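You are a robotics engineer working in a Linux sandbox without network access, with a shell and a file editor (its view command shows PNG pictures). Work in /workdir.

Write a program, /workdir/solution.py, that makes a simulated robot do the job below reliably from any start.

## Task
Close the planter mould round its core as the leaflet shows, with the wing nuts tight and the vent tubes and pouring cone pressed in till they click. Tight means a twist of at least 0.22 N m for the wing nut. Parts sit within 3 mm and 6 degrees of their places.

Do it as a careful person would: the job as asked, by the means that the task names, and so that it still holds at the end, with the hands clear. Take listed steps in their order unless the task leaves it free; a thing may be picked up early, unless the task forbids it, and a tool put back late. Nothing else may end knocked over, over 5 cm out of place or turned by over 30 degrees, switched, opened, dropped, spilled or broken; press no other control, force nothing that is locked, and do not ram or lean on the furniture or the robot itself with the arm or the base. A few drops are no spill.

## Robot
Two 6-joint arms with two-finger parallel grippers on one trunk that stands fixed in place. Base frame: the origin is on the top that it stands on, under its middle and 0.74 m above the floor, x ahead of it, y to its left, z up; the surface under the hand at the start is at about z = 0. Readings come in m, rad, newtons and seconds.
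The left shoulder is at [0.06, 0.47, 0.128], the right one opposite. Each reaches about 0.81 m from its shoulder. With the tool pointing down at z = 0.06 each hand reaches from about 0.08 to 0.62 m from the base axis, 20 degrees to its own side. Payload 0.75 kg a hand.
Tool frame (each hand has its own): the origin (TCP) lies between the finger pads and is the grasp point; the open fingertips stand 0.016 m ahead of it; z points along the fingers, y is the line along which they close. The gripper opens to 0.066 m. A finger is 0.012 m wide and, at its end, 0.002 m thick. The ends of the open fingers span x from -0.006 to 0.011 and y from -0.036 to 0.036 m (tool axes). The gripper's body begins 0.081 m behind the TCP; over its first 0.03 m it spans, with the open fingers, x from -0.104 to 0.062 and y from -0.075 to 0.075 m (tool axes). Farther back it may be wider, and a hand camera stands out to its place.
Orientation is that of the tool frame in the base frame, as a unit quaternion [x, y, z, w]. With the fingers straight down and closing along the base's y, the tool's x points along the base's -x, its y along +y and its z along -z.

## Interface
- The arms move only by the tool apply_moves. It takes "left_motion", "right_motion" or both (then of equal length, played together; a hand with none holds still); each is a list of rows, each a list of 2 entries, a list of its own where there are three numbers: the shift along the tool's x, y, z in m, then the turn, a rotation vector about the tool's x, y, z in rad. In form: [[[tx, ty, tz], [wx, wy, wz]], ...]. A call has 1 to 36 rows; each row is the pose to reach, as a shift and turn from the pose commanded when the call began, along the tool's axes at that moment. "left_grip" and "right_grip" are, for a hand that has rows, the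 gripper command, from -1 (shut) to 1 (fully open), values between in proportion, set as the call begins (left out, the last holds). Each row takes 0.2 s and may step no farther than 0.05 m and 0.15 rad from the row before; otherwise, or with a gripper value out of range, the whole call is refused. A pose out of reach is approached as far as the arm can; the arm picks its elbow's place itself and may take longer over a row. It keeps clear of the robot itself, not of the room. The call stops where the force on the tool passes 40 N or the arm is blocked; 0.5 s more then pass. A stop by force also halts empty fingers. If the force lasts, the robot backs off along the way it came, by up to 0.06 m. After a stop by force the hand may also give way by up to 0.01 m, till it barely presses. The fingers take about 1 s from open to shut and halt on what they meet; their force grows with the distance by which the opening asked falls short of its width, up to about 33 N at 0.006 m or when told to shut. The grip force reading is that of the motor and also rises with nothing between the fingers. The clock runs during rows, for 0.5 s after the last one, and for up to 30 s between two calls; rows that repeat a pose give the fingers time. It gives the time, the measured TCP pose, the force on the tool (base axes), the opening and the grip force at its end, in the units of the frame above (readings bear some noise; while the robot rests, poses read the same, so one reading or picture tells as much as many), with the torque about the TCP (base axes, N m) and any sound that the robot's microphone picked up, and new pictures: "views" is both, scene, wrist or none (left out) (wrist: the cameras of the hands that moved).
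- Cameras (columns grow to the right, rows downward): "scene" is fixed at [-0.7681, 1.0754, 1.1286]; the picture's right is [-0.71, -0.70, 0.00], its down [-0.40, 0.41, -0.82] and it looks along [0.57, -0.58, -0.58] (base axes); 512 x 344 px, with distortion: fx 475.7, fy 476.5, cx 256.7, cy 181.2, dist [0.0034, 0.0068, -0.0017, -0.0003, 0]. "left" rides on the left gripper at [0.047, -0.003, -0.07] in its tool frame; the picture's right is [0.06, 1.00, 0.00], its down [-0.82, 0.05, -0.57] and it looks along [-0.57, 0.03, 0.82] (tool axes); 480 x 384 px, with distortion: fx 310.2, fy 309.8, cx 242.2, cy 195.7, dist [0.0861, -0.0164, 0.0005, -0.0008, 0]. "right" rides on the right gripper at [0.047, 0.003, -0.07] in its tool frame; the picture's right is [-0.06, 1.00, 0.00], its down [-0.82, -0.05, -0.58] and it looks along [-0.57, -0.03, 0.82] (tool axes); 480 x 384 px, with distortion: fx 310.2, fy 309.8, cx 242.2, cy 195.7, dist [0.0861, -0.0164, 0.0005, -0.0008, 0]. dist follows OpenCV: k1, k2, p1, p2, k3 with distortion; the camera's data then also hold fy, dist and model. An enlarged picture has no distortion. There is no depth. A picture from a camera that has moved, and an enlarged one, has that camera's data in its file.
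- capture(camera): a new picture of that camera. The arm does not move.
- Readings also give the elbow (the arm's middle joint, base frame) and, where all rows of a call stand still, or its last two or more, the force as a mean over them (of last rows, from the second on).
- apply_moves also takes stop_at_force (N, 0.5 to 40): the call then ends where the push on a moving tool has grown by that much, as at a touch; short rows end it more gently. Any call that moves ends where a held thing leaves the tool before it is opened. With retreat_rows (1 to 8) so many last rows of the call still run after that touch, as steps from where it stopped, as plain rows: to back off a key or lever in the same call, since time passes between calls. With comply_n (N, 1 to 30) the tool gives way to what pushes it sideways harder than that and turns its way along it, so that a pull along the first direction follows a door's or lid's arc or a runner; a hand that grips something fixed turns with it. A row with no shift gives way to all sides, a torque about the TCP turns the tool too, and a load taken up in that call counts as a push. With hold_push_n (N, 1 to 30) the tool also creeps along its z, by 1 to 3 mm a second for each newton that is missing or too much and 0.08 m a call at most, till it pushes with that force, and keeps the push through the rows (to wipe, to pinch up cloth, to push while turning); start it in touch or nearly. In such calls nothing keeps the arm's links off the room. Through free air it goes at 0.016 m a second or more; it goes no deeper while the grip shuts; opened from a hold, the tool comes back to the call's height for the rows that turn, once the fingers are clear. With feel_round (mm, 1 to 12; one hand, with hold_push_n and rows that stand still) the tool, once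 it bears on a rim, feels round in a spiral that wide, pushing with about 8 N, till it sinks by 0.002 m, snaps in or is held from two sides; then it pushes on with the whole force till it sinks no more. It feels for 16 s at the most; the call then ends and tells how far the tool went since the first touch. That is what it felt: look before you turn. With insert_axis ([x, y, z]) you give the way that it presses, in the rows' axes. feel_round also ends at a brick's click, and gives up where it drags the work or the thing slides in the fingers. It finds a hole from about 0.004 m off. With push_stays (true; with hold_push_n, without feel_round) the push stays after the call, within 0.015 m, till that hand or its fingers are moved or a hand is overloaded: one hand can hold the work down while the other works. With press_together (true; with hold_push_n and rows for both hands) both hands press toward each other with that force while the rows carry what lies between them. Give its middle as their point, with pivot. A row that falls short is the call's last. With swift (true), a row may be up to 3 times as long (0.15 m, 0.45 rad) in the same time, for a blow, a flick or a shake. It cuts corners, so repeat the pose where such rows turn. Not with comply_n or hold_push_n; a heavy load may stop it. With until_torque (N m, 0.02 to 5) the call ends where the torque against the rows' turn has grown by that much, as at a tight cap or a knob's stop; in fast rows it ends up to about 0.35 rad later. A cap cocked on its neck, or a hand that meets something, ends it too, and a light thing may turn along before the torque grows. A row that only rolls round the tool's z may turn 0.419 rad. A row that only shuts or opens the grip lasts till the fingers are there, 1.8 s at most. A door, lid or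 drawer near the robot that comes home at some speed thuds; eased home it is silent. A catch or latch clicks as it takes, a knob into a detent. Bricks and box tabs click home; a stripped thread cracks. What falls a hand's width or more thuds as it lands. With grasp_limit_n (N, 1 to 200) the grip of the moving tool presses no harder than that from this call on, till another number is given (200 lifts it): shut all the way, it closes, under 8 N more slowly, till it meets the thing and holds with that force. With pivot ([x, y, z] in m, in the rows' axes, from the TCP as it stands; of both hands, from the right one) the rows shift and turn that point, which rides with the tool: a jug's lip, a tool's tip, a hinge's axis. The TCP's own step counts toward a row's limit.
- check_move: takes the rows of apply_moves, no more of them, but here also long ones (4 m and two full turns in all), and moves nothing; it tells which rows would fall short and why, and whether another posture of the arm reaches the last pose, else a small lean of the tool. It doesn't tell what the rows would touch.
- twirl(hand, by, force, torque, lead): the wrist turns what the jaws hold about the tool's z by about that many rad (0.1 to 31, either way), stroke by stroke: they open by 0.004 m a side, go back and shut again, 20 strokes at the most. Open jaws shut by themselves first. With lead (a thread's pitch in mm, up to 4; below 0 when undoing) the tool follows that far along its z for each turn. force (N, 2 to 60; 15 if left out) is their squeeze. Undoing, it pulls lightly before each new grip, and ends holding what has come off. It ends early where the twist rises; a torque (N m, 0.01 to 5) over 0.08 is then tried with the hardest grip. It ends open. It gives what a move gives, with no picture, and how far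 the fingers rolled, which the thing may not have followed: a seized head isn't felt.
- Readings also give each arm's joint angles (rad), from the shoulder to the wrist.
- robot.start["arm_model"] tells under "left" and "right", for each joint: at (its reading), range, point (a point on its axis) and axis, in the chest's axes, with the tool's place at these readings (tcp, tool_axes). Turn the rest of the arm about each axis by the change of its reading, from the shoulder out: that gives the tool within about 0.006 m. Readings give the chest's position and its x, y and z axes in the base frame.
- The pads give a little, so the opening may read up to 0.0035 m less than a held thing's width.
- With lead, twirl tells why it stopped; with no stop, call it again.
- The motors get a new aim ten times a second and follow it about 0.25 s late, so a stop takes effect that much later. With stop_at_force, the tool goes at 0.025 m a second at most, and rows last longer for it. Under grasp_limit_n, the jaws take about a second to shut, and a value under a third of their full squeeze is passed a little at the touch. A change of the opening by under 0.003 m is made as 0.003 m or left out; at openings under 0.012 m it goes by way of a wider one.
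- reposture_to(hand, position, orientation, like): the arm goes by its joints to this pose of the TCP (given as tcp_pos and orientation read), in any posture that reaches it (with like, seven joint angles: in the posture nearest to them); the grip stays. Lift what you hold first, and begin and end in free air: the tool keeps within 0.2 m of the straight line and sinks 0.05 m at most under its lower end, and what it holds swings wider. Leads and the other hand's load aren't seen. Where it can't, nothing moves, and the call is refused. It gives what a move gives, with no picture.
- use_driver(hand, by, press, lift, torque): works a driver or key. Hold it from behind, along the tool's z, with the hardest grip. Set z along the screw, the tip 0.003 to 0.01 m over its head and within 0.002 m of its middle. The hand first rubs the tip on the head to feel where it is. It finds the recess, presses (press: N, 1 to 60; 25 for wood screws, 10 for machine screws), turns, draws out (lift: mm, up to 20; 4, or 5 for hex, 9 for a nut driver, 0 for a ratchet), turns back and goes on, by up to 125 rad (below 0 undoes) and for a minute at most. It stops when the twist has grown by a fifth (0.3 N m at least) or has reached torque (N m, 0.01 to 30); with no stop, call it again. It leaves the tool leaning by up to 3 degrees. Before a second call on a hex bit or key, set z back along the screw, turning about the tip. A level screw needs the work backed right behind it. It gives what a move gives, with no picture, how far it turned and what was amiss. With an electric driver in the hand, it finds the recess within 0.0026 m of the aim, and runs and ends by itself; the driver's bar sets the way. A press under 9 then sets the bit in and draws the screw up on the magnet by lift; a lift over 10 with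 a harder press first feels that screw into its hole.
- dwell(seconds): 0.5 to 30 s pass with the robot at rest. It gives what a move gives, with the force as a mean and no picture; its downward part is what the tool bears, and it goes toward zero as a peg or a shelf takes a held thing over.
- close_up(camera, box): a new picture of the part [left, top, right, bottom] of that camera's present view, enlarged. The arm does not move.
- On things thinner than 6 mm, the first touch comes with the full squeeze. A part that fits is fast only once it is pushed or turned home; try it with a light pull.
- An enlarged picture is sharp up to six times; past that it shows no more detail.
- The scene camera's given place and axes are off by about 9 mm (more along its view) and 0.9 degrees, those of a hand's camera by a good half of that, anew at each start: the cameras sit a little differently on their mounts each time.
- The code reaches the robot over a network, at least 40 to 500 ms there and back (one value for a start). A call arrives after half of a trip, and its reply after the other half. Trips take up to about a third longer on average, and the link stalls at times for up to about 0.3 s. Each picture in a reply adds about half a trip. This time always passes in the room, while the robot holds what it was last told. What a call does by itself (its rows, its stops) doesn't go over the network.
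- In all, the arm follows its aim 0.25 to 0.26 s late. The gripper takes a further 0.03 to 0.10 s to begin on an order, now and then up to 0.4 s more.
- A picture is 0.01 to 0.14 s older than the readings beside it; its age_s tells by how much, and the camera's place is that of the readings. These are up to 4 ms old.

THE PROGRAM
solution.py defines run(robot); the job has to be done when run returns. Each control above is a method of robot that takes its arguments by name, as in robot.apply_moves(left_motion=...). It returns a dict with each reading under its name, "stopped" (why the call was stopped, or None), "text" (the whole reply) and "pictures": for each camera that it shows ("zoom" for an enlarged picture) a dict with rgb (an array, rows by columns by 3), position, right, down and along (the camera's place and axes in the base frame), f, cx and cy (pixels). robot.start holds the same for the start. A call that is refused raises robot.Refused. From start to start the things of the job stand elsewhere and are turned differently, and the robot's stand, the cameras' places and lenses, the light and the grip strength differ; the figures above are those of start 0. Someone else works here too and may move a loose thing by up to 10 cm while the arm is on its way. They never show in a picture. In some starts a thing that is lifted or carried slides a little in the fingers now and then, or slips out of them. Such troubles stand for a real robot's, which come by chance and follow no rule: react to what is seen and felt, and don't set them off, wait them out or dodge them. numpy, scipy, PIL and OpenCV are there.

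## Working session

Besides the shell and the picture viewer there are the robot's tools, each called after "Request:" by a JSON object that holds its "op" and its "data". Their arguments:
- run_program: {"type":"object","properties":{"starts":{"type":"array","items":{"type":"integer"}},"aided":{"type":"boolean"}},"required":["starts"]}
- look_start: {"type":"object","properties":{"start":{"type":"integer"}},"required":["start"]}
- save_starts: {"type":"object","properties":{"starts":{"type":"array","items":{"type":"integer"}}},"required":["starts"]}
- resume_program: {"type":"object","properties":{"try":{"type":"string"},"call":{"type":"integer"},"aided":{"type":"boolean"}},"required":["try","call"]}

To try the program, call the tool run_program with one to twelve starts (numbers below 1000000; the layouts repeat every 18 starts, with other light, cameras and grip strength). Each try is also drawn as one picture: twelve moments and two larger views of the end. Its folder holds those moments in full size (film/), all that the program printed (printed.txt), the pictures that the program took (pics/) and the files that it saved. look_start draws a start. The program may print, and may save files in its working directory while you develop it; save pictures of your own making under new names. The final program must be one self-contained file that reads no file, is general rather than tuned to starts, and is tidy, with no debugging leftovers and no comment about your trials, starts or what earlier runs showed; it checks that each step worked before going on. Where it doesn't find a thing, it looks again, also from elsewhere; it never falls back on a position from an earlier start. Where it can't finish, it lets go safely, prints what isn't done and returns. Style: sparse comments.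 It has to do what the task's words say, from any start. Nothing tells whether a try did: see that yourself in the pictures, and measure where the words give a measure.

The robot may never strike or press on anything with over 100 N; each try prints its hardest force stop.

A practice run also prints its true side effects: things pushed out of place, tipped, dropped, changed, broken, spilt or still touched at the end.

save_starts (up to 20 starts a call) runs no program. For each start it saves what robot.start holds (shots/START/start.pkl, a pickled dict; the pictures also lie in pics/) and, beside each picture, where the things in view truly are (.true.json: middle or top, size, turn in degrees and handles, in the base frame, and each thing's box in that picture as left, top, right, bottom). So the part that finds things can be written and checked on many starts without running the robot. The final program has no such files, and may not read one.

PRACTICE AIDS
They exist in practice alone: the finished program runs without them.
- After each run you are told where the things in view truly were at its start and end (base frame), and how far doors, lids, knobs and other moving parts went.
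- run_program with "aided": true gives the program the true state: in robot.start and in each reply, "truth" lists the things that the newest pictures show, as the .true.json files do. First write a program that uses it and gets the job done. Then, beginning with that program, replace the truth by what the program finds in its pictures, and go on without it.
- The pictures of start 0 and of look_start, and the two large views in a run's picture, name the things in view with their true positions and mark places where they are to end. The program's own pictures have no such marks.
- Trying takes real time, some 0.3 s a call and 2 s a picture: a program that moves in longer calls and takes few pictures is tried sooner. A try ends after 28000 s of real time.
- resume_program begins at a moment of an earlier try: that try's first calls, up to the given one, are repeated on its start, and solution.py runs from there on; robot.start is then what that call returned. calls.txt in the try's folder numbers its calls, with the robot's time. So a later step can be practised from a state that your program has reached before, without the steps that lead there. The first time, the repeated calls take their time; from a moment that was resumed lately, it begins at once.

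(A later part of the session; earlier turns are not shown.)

```bash
cd /workdir; ls; wc -l src/*.py dev/*.py; ls runs | tail -20; cat solution.py
```

```text
ck
dev
pics
runs
shots
solution.py
src
src_old
start0
tmp
   192 src/a_geom.py
   176 src/b_vision.py
   148 src/c_parts.py
   201 src/d_arm.py
   105 src/e_fit.py
   181 src/f_plan.py
   124 src/g_find.py
   187 src/h_hands.py
    92 src/i_start.py
    56 dev/base.py
    14 dev/dbg.py
    78 dev/eng.py
   134 dev/ex.py
    20 dev/fit_base.py
    50 dev/fit_finger.py
    13 dev/fit_lid.py
    15 dev/fit_parts.py
    15 dev/fit_plate.py
     9 dev/fit_plate2.py
    44 dev/kin0.py
   109 dev/lab.py
    16 dev/leaf.py
    15 dev/mont.py
    21 dev/servo0.py
    17 dev/servo1.py
    23 dev/servo2.py
    14 dev/servo3.py
     9 dev/servo4.py
    12 dev/servo5.py
    38 dev/servo6.py
    26 dev/servo7.py
    17 dev/servo8.py
    31 dev/servo9.py
    82 dev/shapes.py
     5 dev/show7.py
    25 dev/show8.py
     8 dev/t_blk.py
    15 dev/t_cover.py
    32 dev/t_find.py
    13 dev/t_fing.py
    16 dev/t_fing2.py
    20 dev/t_fing3.py
    13 dev/t_flip.py
     9 dev/t_rep.py
    11 dev/t_scene.py
    12 dev/t_side.py
    31 dev/test_cal.py
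  2494 total
037_start12
037_start13
037_start3
037_start4
037_start7
037_start9
038_start12
038_start9
039_start1
039_start10
039_start13
039_start15
039_start16
039_start17
039_start2
039_start4
039_start5
039_start6
039_start8
039_start9
import sys; sys.path.insert(0,'/workdir/dev')
from ex import *
@guarded
def run(robot,box):
    job=Bench(Rob(robot)); box.append(job)
    out=job.get_ready()
    pickle.dump((job,out,job.robot.truths),open('data.pkl','wb'))
```

```bash
cd /workdir; cat src/a_geom.py src/b_vision.py src/c_parts.py
```

```text
import numpy as np
import cv2
from scipy.spatial.transform import Rotation

MM = 1e-3
DEG = np.pi / 180
EX, EY, EZ = np.eye(3)
OPEN = 0.066
inv = np.linalg.inv
norm = np.linalg.norm


# ---------------------------------------------------------------- geometry

def rot(v):
    return cv2.Rodrigues(np.array(v, float))[0]


def rotvec(R):
    return Rotation.from_matrix(R[:3, :3]).as_rotvec()


def frame(p=(0, 0, 0), R=None):
    T = np.eye(4)
    T[:3, 3] = p
    if R is not None:
        T[:3, :3] = R
    return T


def shift(x=0.0, y=0.0, z=0.0):
    return frame((x, y, z))


def turn(x=0.0, y=0.0, z=0.0):
    return frame(R=rot((x, y, z)))


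def flat(x, y, yaw, z=0.0):
    return frame((x, y, z), rot((0, 0, yaw)))


def twist(v):
    return frame(v[:3], rot(v[3:6]))


def untwist(T):
    return np.r_[T[:3, 3], rotvec(T)]


def adjoint(T):
    R = T[:3, :3]
    return np.block([[R, np.cross(T[:3, 3], R.T).T], [np.zeros((3, 3)), R]])


def apply(T, P):
    return np.asarray(P) @ T[:3, :3].T + T[:3, 3]


def unit(v):
    return v / np.maximum(norm(v, axis=-1, keepdims=True), 1e-12)


def heading(v):
    return np.arctan2(v[1], v[0])


def wrap(a, period=2 * np.pi):
    return (a + period / 2) % period - period / 2


def angle(a, b):
    return np.arccos(np.clip(unit(a) @ unit(b), -1, 1))


def swing(a, b):
    """Smallest rotation that takes direction a to b."""
    return rot(unit(np.cross(a, b)) * angle(a, b))


def about(T, point, R):
    """T turned by R (base axes) about a point."""
    return frame(point, R) @ frame(-np.asarray(point)) @ T


# ---------------------------------------------------------------- meshes

ANY, STEEL, ORANGE, YELLOW, GREEN, BLUE, BLACK, WHITE, WOOD, HOLE, LINER = range(11)


class Mesh:
    """Triangles with a colour each; edges (i, j, face, face) with the weight they get in a fit."""

    def __init__(self, V, F, C, E, W):
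        self.V, self.F, self.C, self.E, self.W = V, F, C, E, W
        self.N = unit(np.cross(V[F[:, 1]] - V[F[:, 0]], V[F[:, 2]] - V[F[:, 0]]))
        a, b = E[:, 2], E[:, 3]
        self.crease = ((self.N[a] * self.N[b]).sum(1) < 0.8) | (a == b) | (C[a] != C[b])

    def __add__(self, o):
        nv, nf = len(self.V), len(self.F)
        return Mesh(np.r_[self.V, o.V], np.r_[self.F, o.F + nv], np.r_[self.C, o.C],
                    np.r_[self.E, o.E + [nv, nv, nf, nf]], np.r_[self.W, o.W])

    def moved(self, T):
        return Mesh(apply(T, self.V), self.F, self.C, self.E, self.W)

    def round_z(self, n):
        out = self
        for k in range(1, n):
            out = out + self.moved(turn(z=2 * np.pi * k / n))
        return out


def solid(V, F, C, weight):
    """A mesh from vertices in mm; weight is a number or one for each vertex."""
    V, F = np.array(V, float) * MM, np.array(F)
    sides = {}
    for k, f in enumerate(F.tolist()):
        for i, j in zip(f, f[1:] + f[:1]):
            sides.setdefault((min(i, j), max(i, j)), []).append(k)
    E = np.array([[i, j, f[0], f[-1]] for (i, j), f in sides.items()])
    w = np.broadcast_to(np.array(weight, float), len(V))
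    return Mesh(V, F, np.broadcast_to(C, len(F)), E, np.minimum(w[E[:, 0]], w[E[:, 1]]))


def lathe(profile, colour, n=32, weight=1.0):
    """Body of revolution from (r, z) points that run up the outside."""
    a = np.arange(n) * 2 * np.pi / n
    V = [(max(r, 0.01) * np.cos(t), max(r, 0.01) * np.sin(t), z) for r, z in profile for t in a]
    colours = np.broadcast_to(colour, len(profile) - 1)
    F, C = [], []
    for k, c in enumerate(colours):
        for i in range(n):
            p, q = k * n + i, k * n + (i + 1) % n
            F += [(p, q, q + n), (p, q + n, p + n)]
            C += [c, c]
    w = np.broadcast_to(weight, len(profile)) * np.array([r > 0 for r, _ in profile])
    return solid(V, F, C, np.repeat(w, n))


def triangulate(P):
    def side(a, b, c):
        return (b[0] - a[0]) * (c[1] - a[1]) - (b[1] - a[1]) * (c[0] - a[0])
    left, out = list(range(len(P))), []
    while len(left) > 2:
        for k in range(len(left)):
            t = left[k - 2], left[k - 1], left[k]
            a, b, c = (P[i] for i in t)
            inside = any(min(side(a, b, P[m]), side(b, c, P[m]), side(c, a, P[m])) >= 0
                         for m in left if m not in t)
            if side(a, b, c) > 0 and not inside:
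                break
        out.append(t)
        left.remove(t[1])
    return out


def prism(outline, z0, z1, colour, top=None, weight=1.0):
    """Upright prism on a counter-clockwise outline; colour may be given for each side."""
    n = len(outline)
    V = [(x, y, z) for z in (z0, z1) for x, y in outline]
    colours = np.broadcast_to(colour, n)
    F, C = [], []
    for i, c in enumerate(colours):
        j = (i + 1) % n
        F += [(i, j, j + n), (i, j + n, i + n)]
        C += [c, c]
    for a, b, c in triangulate(outline):
        F += [(c, b, a), (a + n, b + n, c + n)]
        C += [colours[0] if top is None else top] * 2
    return solid(V, F, C, weight)


def box(x, y):
    return [(x, -y), (x, y), (-x, y), (-x, -y)]


def mirrored(half):
    """Closes an outline that runs counter-clockwise through y >= 0."""
    return list(half) + [(x, -y) for x, y in half[::-1]]


def surface(mesh, spacing, colours=range(11)):
    """Points spread evenly over a mesh's faces of the given colours."""
    out = []
    for a, b, c in mesh.V[mesh.F[np.isin(mesh.C, colours)]]:
        n = int(2 * max(norm(b - a), norm(c - a), norm(c - b)) / spacing) + 1
        u, v = np.triu_indices(n + 1)
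        out.append(a + u[:, None] * (b - a) / n + (n - v[:, None]) * (c - a) / n)
    P = np.concatenate(out)
    return P[np.unique(np.round(P / spacing), axis=0, return_index=True)[1]]
# ---------------------------------------------------------------- pictures

def ramp(x, lo, hi):
    return np.clip((x - lo) / (hi - lo), 0, 1)


def band(x, a, b, c, d):
    return np.minimum(ramp(x, a, b), 1 - ramp(x, c, d))


def likeness(rgb):
    """How well each pixel (0..1, table grey at 0.4) agrees with each colour class."""
    hsv = cv2.cvtColor(rgb.reshape(-1, 1, 3).astype(np.float32), cv2.COLOR_RGB2HSV)
    h, s, v = hsv.reshape(rgb.shape).transpose(rgb.ndim - 1, *range(rgb.ndim - 1))
    h = wrap(h - 120, 360) + 120
    lit = ramp(v, 0.04, 0.1)
    out = np.zeros((11,) + h.shape, np.float32)
    out[ANY] = 1
    out[STEEL] = 1 - ramp(s, 0.3, 0.7) * 0.7
    out[ORANGE] = band(h, -25, -5, 26, 33) * ramp(s, 0.18, 0.4) * lit
    out[YELLOW] = band(h, 29, 37, 58, 75) * ramp(s, 0.17, 0.33) * lit
    out[GREEN] = band(h, 80, 105, 165, 185) * ramp(s, 0.15, 0.35) * ramp(v, 0.02, 0.06)
    out[BLUE] = band(h, 190, 203, 235, 255) * ramp(s, 0.2, 0.38) * lit
    out[BLACK] = (1 - ramp(v, 0.24, 0.48)) * (1 - ramp(s * v, 0.06, 0.12))
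    out[WHITE] = ramp(v, 0.2, 0.42) * (1 - ramp(s, 0.25, 0.4))
    out[WOOD] = band(h, 16, 23, 35, 42) * band(s, 0.25, 0.38, 0.7, 0.82) * lit
    out[HOLE] = 1 - 0.7 * ramp(s * v, 0.15, 0.35)
    out[LINER] = np.maximum(out[ORANGE], 0.4 * out[YELLOW])
    return out


def table_gain(rgb):
    """Factors for the colour channels that bring the grey table to 0.4."""
    a = rgb.reshape(-1, 3)[::5].astype(float)
    grey = a[(np.ptp(a, axis=1) < 0.25 * a.max(1)) & (a.max(1) > 45)]
    return 0.4 / np.median(grey if len(grey) else a + 1, 0)


class View:
    """An undistorted picture with its pinhole data."""

    def __init__(self, pic, gain):
        self.rgb = cv2.GaussianBlur(pic["rgb"].astype(np.float32) * np.float32(gain), (0, 0), 0.7)
        self.f, self.c = pic["f"], np.array([pic["cx"], pic["cy"]]) - 0.5
        self.size = np.array(self.rgb.shape[1::-1])

    def project(self, P):
        return self.c + self.f * P[..., :2] / np.maximum(P[..., 2:], 1e-3)

    def rays(self, uv):
        d = (np.asarray(uv, float) - self.c) / self.f
        return np.concatenate([d, np.ones_like(d[..., :1])], -1)

    def inside(self, uv, margin=0):
        return ((uv >= margin) & (uv <= self.size - 1 - margin)).all(-1)

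    def sample(self, uv):
        grid = uv.reshape(len(uv), -1, 2).astype(np.float32)
        out = cv2.remap(self.rgb, grid, None, cv2.INTER_LINEAR, borderMode=cv2.BORDER_REPLICATE)
        return out.reshape(uv.shape[:-1] + (3,))


class Stage:
    """Meshes placed in a camera's frame, for ray casting."""

    def __init__(self, placed):
        tri, colour = [], []
        for mesh, T in placed:
            t = apply(T, mesh.V)[mesh.F]
            keep = (((mesh.N @ T[:3, :3].T) * t[:, 0]).sum(1) < 0) & (t[:, :, 2].min(1) > 0.004)
            tri.append(t[keep])
            colour.append(mesh.C[keep])
        tri = np.concatenate(tri)
        self.colour = np.concatenate(colour)
        self.w = 1 / tri[:, :, 2]
        self.xy = tri[:, :, :2] * self.w[:, :, None]
        self.lo, self.hi = self.xy.min(1).astype(np.float32), self.xy.max(1).astype(np.float32)

    def cast(self, xy):
        """Depth and colour of the nearest face along each ray (x, y, 1)."""
        near = np.nonzero(((self.hi >= xy.min(0)) & (self.lo <= xy.max(0))).all(1))[0]
        lo, hi = self.lo[near], self.hi[near]
        x, y = xy.astype(np.float32).T[:, :, None]
        i, k = np.nonzero((x >= lo[:, 0]) & (x <= hi[:, 0]) & (y >= lo[:, 1]) & (y <= hi[:, 1]))
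        k = near[k]
        d = self.xy[k] - xy[i, None]
        b = d[:, [1, 2, 0], 0] * d[:, [2, 0, 1], 1] - d[:, [1, 2, 0], 1] * d[:, [2, 0, 1], 0]
        hit = (b <= 0).all(1) & (b.sum(1) < 0)
        i, k, b = i[hit], k[hit], b[hit]
        w = (b * self.w[k]).sum(1) / b.sum(1)
        order = np.argsort(w)
        depth, colour = np.full(len(xy), np.inf), np.full(len(xy), ANY)
        depth[i[order]], colour[i[order]] = 1 / w[order], self.colour[k[order]]
        return depth, colour


class Edges:
    """Points on a mesh's visible edges and the picture's edges near each of them."""

    def __init__(self, view, mesh, T, stage, reach, count=260):
        self.view = view
        V = apply(T, mesh.V)
        facing = ((mesh.N @ T[:3, :3].T) * V[mesh.F[:, 0]]).sum(1) < 0
        i, j, a, b = mesh.E.T
        use = (facing[a] != facing[b]) | (mesh.crease & facing[a])
        use = np.nonzero(use & (mesh.W > 0) & (np.maximum(V[i, 2], V[j, 2]) > 0.02))[0]
        length = norm(view.project(V[i[use]]) - view.project(V[j[use]]), axis=1)
        ends = np.r_[0, np.cumsum(np.minimum(length, 1500))]
        at = np.arange(1.0, ends[-1], max(4.0, ends[-1] / (8 * count)))
        k = np.searchsorted(ends, at, "right") - 1
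        edge, t = use[k], (at - ends[k]) / (ends[k + 1] - ends[k])
        A, B = V[i[edge]], V[j[edge]]
        P = A + t[:, None] * (B - A)
        uv = view.project(P)
        along = unit(view.project(P + 1e-4 * unit(B - A)) - uv)
        normal = along[:, ::-1] * [1, -1]
        ok = np.nonzero(view.inside(uv, 4) & (P[:, 2] > 0.02))[0]
        sides = np.zeros((2, len(P)), int)
        if len(ok):
            rays = np.concatenate([view.rays(uv[ok] + s * normal[ok]) for s in (-1.5, 1.5, 0)])
            depth, colour = (x.reshape(3, -1) for x in stage.cast(rays[:, :2]))
            sides[:, ok] = colour[:2]
            ok = ok[depth[2] > P[ok, 2] - 4e-4]
        ok = ok[np.unique(np.linspace(0, len(ok) - 1, min(count, len(ok))).astype(int))]
        self.edge, self.t, self.sides = edge[ok], t[ok], sides[:, ok]
        self.P, self.uv, self.normal = apply(inv(T), P[ok]), uv[ok], normal[ok]
        self.weight = mesh.W[self.edge]
        self.offsets = self.scores = np.zeros((0, 5))
        self.sure = np.zeros(len(ok))
        if len(ok):
            self.search(along[ok], int(reach))

    def search(self, along, reach):
        s = np.arange(-reach - 4, reach + 5)
        across = self.uv[:, None] + s[:, None] * self.normal[:, None]
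        line = self.view.sample(across[:, None] + np.arange(-2, 3)[:, None, None] * along[:, None, None])
        line = line.mean(1)
        tone = np.sqrt(line + 0.01)
        g = norm(tone[:, 2:] - tone[:, :-2], axis=2)
        before, peak, after = g[:, 2:-4], g[:, 3:-3], g[:, 4:-2]
        like, rows = likeness(line), np.arange(len(line))
        a, b = self.sides
        fit_a, fit_b = like[a, rows], like[b, rows]
        agree = fit_a[:, 1:-7] * fit_b[:, 7:-1]
        for colour, other, stray in ((a, b, fit_a[:, 7:-1]), (b, a, fit_b[:, 1:-7])):
            marked = np.isin(colour, (ORANGE, YELLOW, GREEN, BLUE)) & np.isin(other, (ANY, STEEL, BLACK))
            marked |= (colour == BLACK) & (other == ANY)
            agree = agree * (1 - 0.85 * stray * marked[:, None])
        score = peak ** 2 / (peak ** 2 + 0.03 ** 2) * (0.03 + agree) * (peak >= before) * (peak > after)
        score *= self.view.inside(across[:, 4:-4], 2)
        best = np.argsort(-score, 1)[:, :5]
        lo, mid, hi = (np.take_along_axis(x, best, 1) for x in (before, peak, after))
        self.offsets = best - reach + np.clip(0.5 * (hi - lo) / (2 * mid - lo - hi + 1e-9), -0.5, 0.5)
        self.scores = np.take_along_axis(score, best, 1)

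    def match(self, P, sigma):
        """For points P in the camera's frame: pixels to go along the normal, and how sure that is."""
        gone = ((self.view.project(P) - self.uv) * self.normal).sum(1)
        d = self.offsets - gone[:, None]
        p = self.scores * np.exp(-0.5 * (d / sigma) ** 2)
        total = p.sum(1)
        return (p * d).sum(1) / (total + 1e-12), total / (total + 0.12)

    def equations(self, T, sigma):
        """Normal equations for a small motion (shift, turn) of the mesh in its own frame."""
        P = apply(T, self.P)
        d, sure = self.match(P, sigma)
        n = np.c_[self.normal, -(self.normal * P[:, :2]).sum(1) / P[:, 2]] * (self.view.f / P[:, 2:])
        n = n @ T[:3, :3]
        J = np.c_[n, np.cross(self.P, n)]
        w = sure * self.weight / (4 + sigma ** 2 + (0.5 * MM * self.view.f / P[:, 2]) ** 2)
        self.sure = sure
        return J.T @ (J * w[:, None]), J.T @ (d * w)

    def quality(self):
        return (self.sure @ self.weight) / (self.weight.sum() + 3)
# ---------------------------------------------------------------- the parts (sizes in mm)

QUARTER_TURN = np.pi / 2
DOWN = turn(y=np.pi)
TIP = 0.016


def plate_mesh():
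    slab = lathe([(148.5, 0), (148.5, 17), (147.1, 18), (0, 18)], STEEL, 4, [0.2, 0, 0.3, 0])
    disc = lathe([(54.15, 18), (52.35, 23.5), (0, 23.5)], ORANGE, 48)
    pin = lathe([(5.5, 23.5), (5.5, 37), (3.9, 41), (0, 41)], STEEL, 16)
    post = prism([(7.47 * np.cos(a), 7.47 * np.sin(a)) for a in np.arange(6) * np.pi / 3], 18, 108.1, STEEL)
    post += lathe([(3.87, 108.1), (3.87, 122), (1.8, 126.4), (0, 126.4)], STEEL, 12)
    peg = lathe([(3.85, 18), (3.85, 26), (1.9, 30), (0, 30)], STEEL, 12)
    corner = post.moved(shift(94 * MM)) + peg.moved(shift(72 * MM))
    return (slab + corner.round_z(4)).moved(turn(z=np.pi / 4)) + disc + pin


def quarter_mesh():
    a = np.linspace(-0.784, 0.784, 13)
    wall = [(62 * np.cos(t), 62 * np.sin(t)) for t in a] + [(55 * np.cos(t), 55 * np.sin(t)) for t in a[::-1]]
    mesh = prism(wall, 0, 89.8, [YELLOW] * 12 + [LINER] * 14, ORANGE, ([1] * 14 + [0.1] * 11 + [1]) * 2)
    mesh.V[:13, :2] *= 61 / 62
    flange = [(61.7, 0.1), (83.8, 0.1), (83.8, 6.5), (78.3, 6.5), (78.3, 4.3), (61.7, 4.3)]
    mesh += prism(flange, 0, 89.3, [ORANGE] + [YELLOW] * 5, YELLOW).moved(turn(z=-np.pi / 4))
    mesh += prism([(x, -y) for x, y in flange[::-1]], 0, 89.3, YELLOW).moved(turn(z=np.pi / 4))
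    mesh += prism(mirrored([(83, 3.7), (81.2, 7.9), (77, 9.7), (60.5, 11.8)]), 0, 5, YELLOW)
    return mesh + lathe([(4.5, 5.05), (4.2, 5.05), (0, 5.05)], [YELLOW, HOLE], 16, [0, 1, 0]).moved(shift(72 * MM))


def clip_mesh():
    half = [(8.3, 7.6), (8.07, 8.75), (7.42, 9.72), (6.45, 10.37), (5.3, 10.6), (-8.23, 10.6),
            (-8.23, 5.4), (-5.25, 5.4), (-5.25, 7.75), (2.1, 7.75)]
    return prism(mirrored(half), 0, 84, BLACK)


def lid_mesh():
    z = 7.95
    corner = lathe([(4.9, z), (4.6, z), (0, z)], [YELLOW, HOLE], 16, [0, 1, 0]).moved(shift(66.47 * MM, 66.47 * MM))
    vent = lathe([(7.8, z), (5.4, z), (4, z), (0, z)], [BLUE, YELLOW, HOLE], 16).moved(shift(43 * MM))
    boss = lathe([(16, 7.9), (16, 30), (8.4, 30), (8.4, 7.9)], WHITE, 32, [1, 1, 1, 0])
    return prism(box(78, 78), 0, 7.9, YELLOW) + (corner + vent).round_z(4) + boss


def nut_mesh():
    hub = lathe([(4.2, 11), (4.2, 0), (9.2, 0), (7, 11), (4.2, 11)], STEEL, 20)
    wing = prism([(8.3, 2.2), (11.8, 2.8), (19.8, 11), (19.8, 19.6), (19.1, 21.3), (17.6, 22.7), (14.9, 22.9),
                  (12.2, 22.2), (6.3, 11.2)], -1.7, 1.7, STEEL)
    return hub + wing.moved(turn(x=QUARTER_TURN)).round_z(2)


FINGER_RINGS = ((-73, -30, 27, 8, 30), (-50, -30, 27, 6.5, 27), (-30, -19.15, 16.35, 4.61, 22.7),
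                (16, -2.5, 7.5, -0.09, 1.55))


def finger_mesh(side):
    V = [(x, side * y, z) for z, a, b, c, d in FINGER_RINGS for x, y in ((b, c), (b, d), (a, d), (a, c))]
    F = prism(box(1, 1), 0, 1, BLACK).F
    F = np.concatenate([F[:8], F[:8] + 4, F[:8] + 8, F[9::2] + 8])
    mesh = solid(V, F[:, ::side], BLACK, 1.0)
    mesh.W[mesh.E[:, 1] < 12] = 0
    return mesh


FINGERS = finger_mesh(1), finger_mesh(-1)


def fingers(gap):
    mesh = FINGERS[0].moved(shift(y=gap / 2)) + FINGERS[1].moved(shift(y=-gap / 2))
    mesh.crease[:] = False
    return mesh


class Grip:
    """A way to hold a part: the tool's pose in the part's frame.

    The fingers close level along `yaw`; a positive `lean` brings the camera over the part. Angles in degrees.
    `cost` says how poorly the camera then sees the part go in.
    """

    def __init__(self, point, yaw, lean, width, room, beyond, cost=0.0):
        self.point = np.array([2.5, 0, 16 - beyond]) * MM
        self.pose = (frame(np.array(point) * MM) @ turn(z=(yaw - 90) * DEG) @ DOWN @ turn(y=lean * DEG)
                     @ frame(-self.point))
        self.width, self.opening, self.cost = width * MM, min(OPEN, (width + 2 * room) * MM), cost


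def pinches(point, yaws, leans, width, room, beyond):
    return [Grip(point, yaw, lean, width, room, beyond, cost) for yaw in yaws for lean, cost in leans.items()]


def wall_grips():
    costs = {(0, 0): 0, (0, 15): 0.2, (15, 0): 0.5, (15, 15): 0.3, (15, 28): 1.2, (28, 15): 1.5, (28, 28): 2,
             (-15, 0): 1.5, (-15, -10): 2.5, (-30, 0): 8}
    grips = []
    for (lean, aside), cost in costs.items():
        for a, flip in ((-aside, 0), (aside, 180)):
            grips.append(Grip((58.5 * np.cos(a * DEG), 58.5 * np.sin(a * DEG), 77), a + flip, lean, 7, 5, 4, cost))
    return grips


class Kind:
    """order: how many turns about z look the same (0: all); clue: what marks it in a picture;
    lying: the poses, besides upright, in which it can rest on the table."""

    def __init__(self, name, mesh, order, count, clue, grips=(), lying=()):
        self.name, self.mesh, self.order, self.count, self.clue = name, mesh, order, count, clue
        self.grips, self.points = list(grips), surface(mesh, 0.007)
        self.centre = (mesh.V.min(0) + mesh.V.max(0)) / 2
        self.size = np.ptp(mesh.V, axis=0)
        self.rests = []
        for T in [np.eye(4)] + list(lying):
            self.rests.append(shift(*-apply(T, self.centre)[:2], -apply(T, mesh.V)[:, 2].min()) @ T)

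    def differ(self, a, b):
        """How far the thing's points lie apart at two poses, at most."""
        D, P = inv(a) @ b, self.points[::10]
        step = 2 * np.pi / (self.order or 1000)
        D = D @ turn(z=-step * np.round(heading(D[:, 0]) / step))
        return norm(apply(D, P) - P, axis=1).max()


ROUND = range(0, 360, 20)
MILD = {0: 0, 15: 0.2, 30: 0.8, -15: 1, -30: 3}
SIDEWAYS = {90: 0.3, 75: 0, 60: 0, 50: 0.3, 40: 1, -50: 3, -60: 3, -75: 3, -90: 3}
ON_ITS_SIDE = [turn(x=QUARTER_TURN)]

PLATE = Kind("plate", plate_mesh(), 4, 1, [ORANGE])
CORE = Kind("core", lathe([(0, 0), (28.4, 0), (26, 66), (23.5, 69), (0, 69)], GREEN, 32), 0, 1, [GREEN],
            pinches((0, 0, 54), ROUND, MILD, 53, 7, 4))
QUARTER = Kind("quarter", quarter_mesh(), 1, 4, [ORANGE, YELLOW], wall_grips())
CLIP = Kind("clip", clip_mesh(), 1, 4, [BLACK],
            pinches((0, 0, 73), (90, 270), {0: 0, 15: 0, 30: 0.5, 45: 1, -15: 3, -30: 8}, 21.2, 5, 4)
            + pinches((0, 0, 73), (0, 180), {0: 1, 15: 1, 30: 1.5, 45: 2}, 16.5, 5, 4))
LID = Kind("lid", lid_mesh(), 4, 1, [YELLOW], pinches((0, 0, 18), ROUND, MILD, 32, 8, 4))
NUT = Kind("wing nut", nut_mesh(), 2, 4, [STEEL], pinches((0, 0, 15), (0, 180), SIDEWAYS, 39.6, 7, 5), ON_ITS_SIDE)
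TUBE = Kind("vent tube", lathe([(3, 10), (3, 0), (3.01, 0), (3.75, 1.5), (3.75, 7.07), (6.35, 7.07), (6.35, 49),
                                (4, 49), (4, 30)], BLUE, 20, [0, 0.3, 1, 1, 1, 1, 1, 0.3, 0]), 0, 4, [BLUE],
            pinches((0, 0, 36), (0, 180), SIDEWAYS, 12.7, 7, 3.5), ON_ITS_SIDE)
CONE = Kind("pouring cone", lathe([(0, 0), (7, 0), (8.26, 2), (8.26, 15.4), (14.05, 15.4), (14.05, 19.5), (26, 41.2),
                                   (26, 55.2), (24.3, 55.2), (24.3, 41.2), (5, 19.5)], WHITE, 32,
                                  [0, 1, 1, 1, 1, 1, 1, 1, 1, 0, 0]), 0, 1, [STEEL],
            pinches((0, 0, 46), ROUND, MILD, 52, 7, 3), [turn(x=65 * DEG)])
VENT_BLOCK = Kind("vent block", prism(box(140, 30), 0, 22, WOOD), 2, 1, [WOOD])
CLIP_BLOCK = Kind("clip block", prism(box(110, 22.5), 0, 18, WOOD), 2, 1, [WOOD])
CLIP.rests.append(shift(z=0.005))
LEAFLET = Kind("leaflet", prism([(1.5, h) for h in range(0, 298, 27)] + [(-1.5, 297), (-1.5, 0)], -210, 210, WHITE)
               .moved(turn(y=30 * DEG) @ turn(x=QUARTER_TURN)), 1, 1, [WHITE])
```

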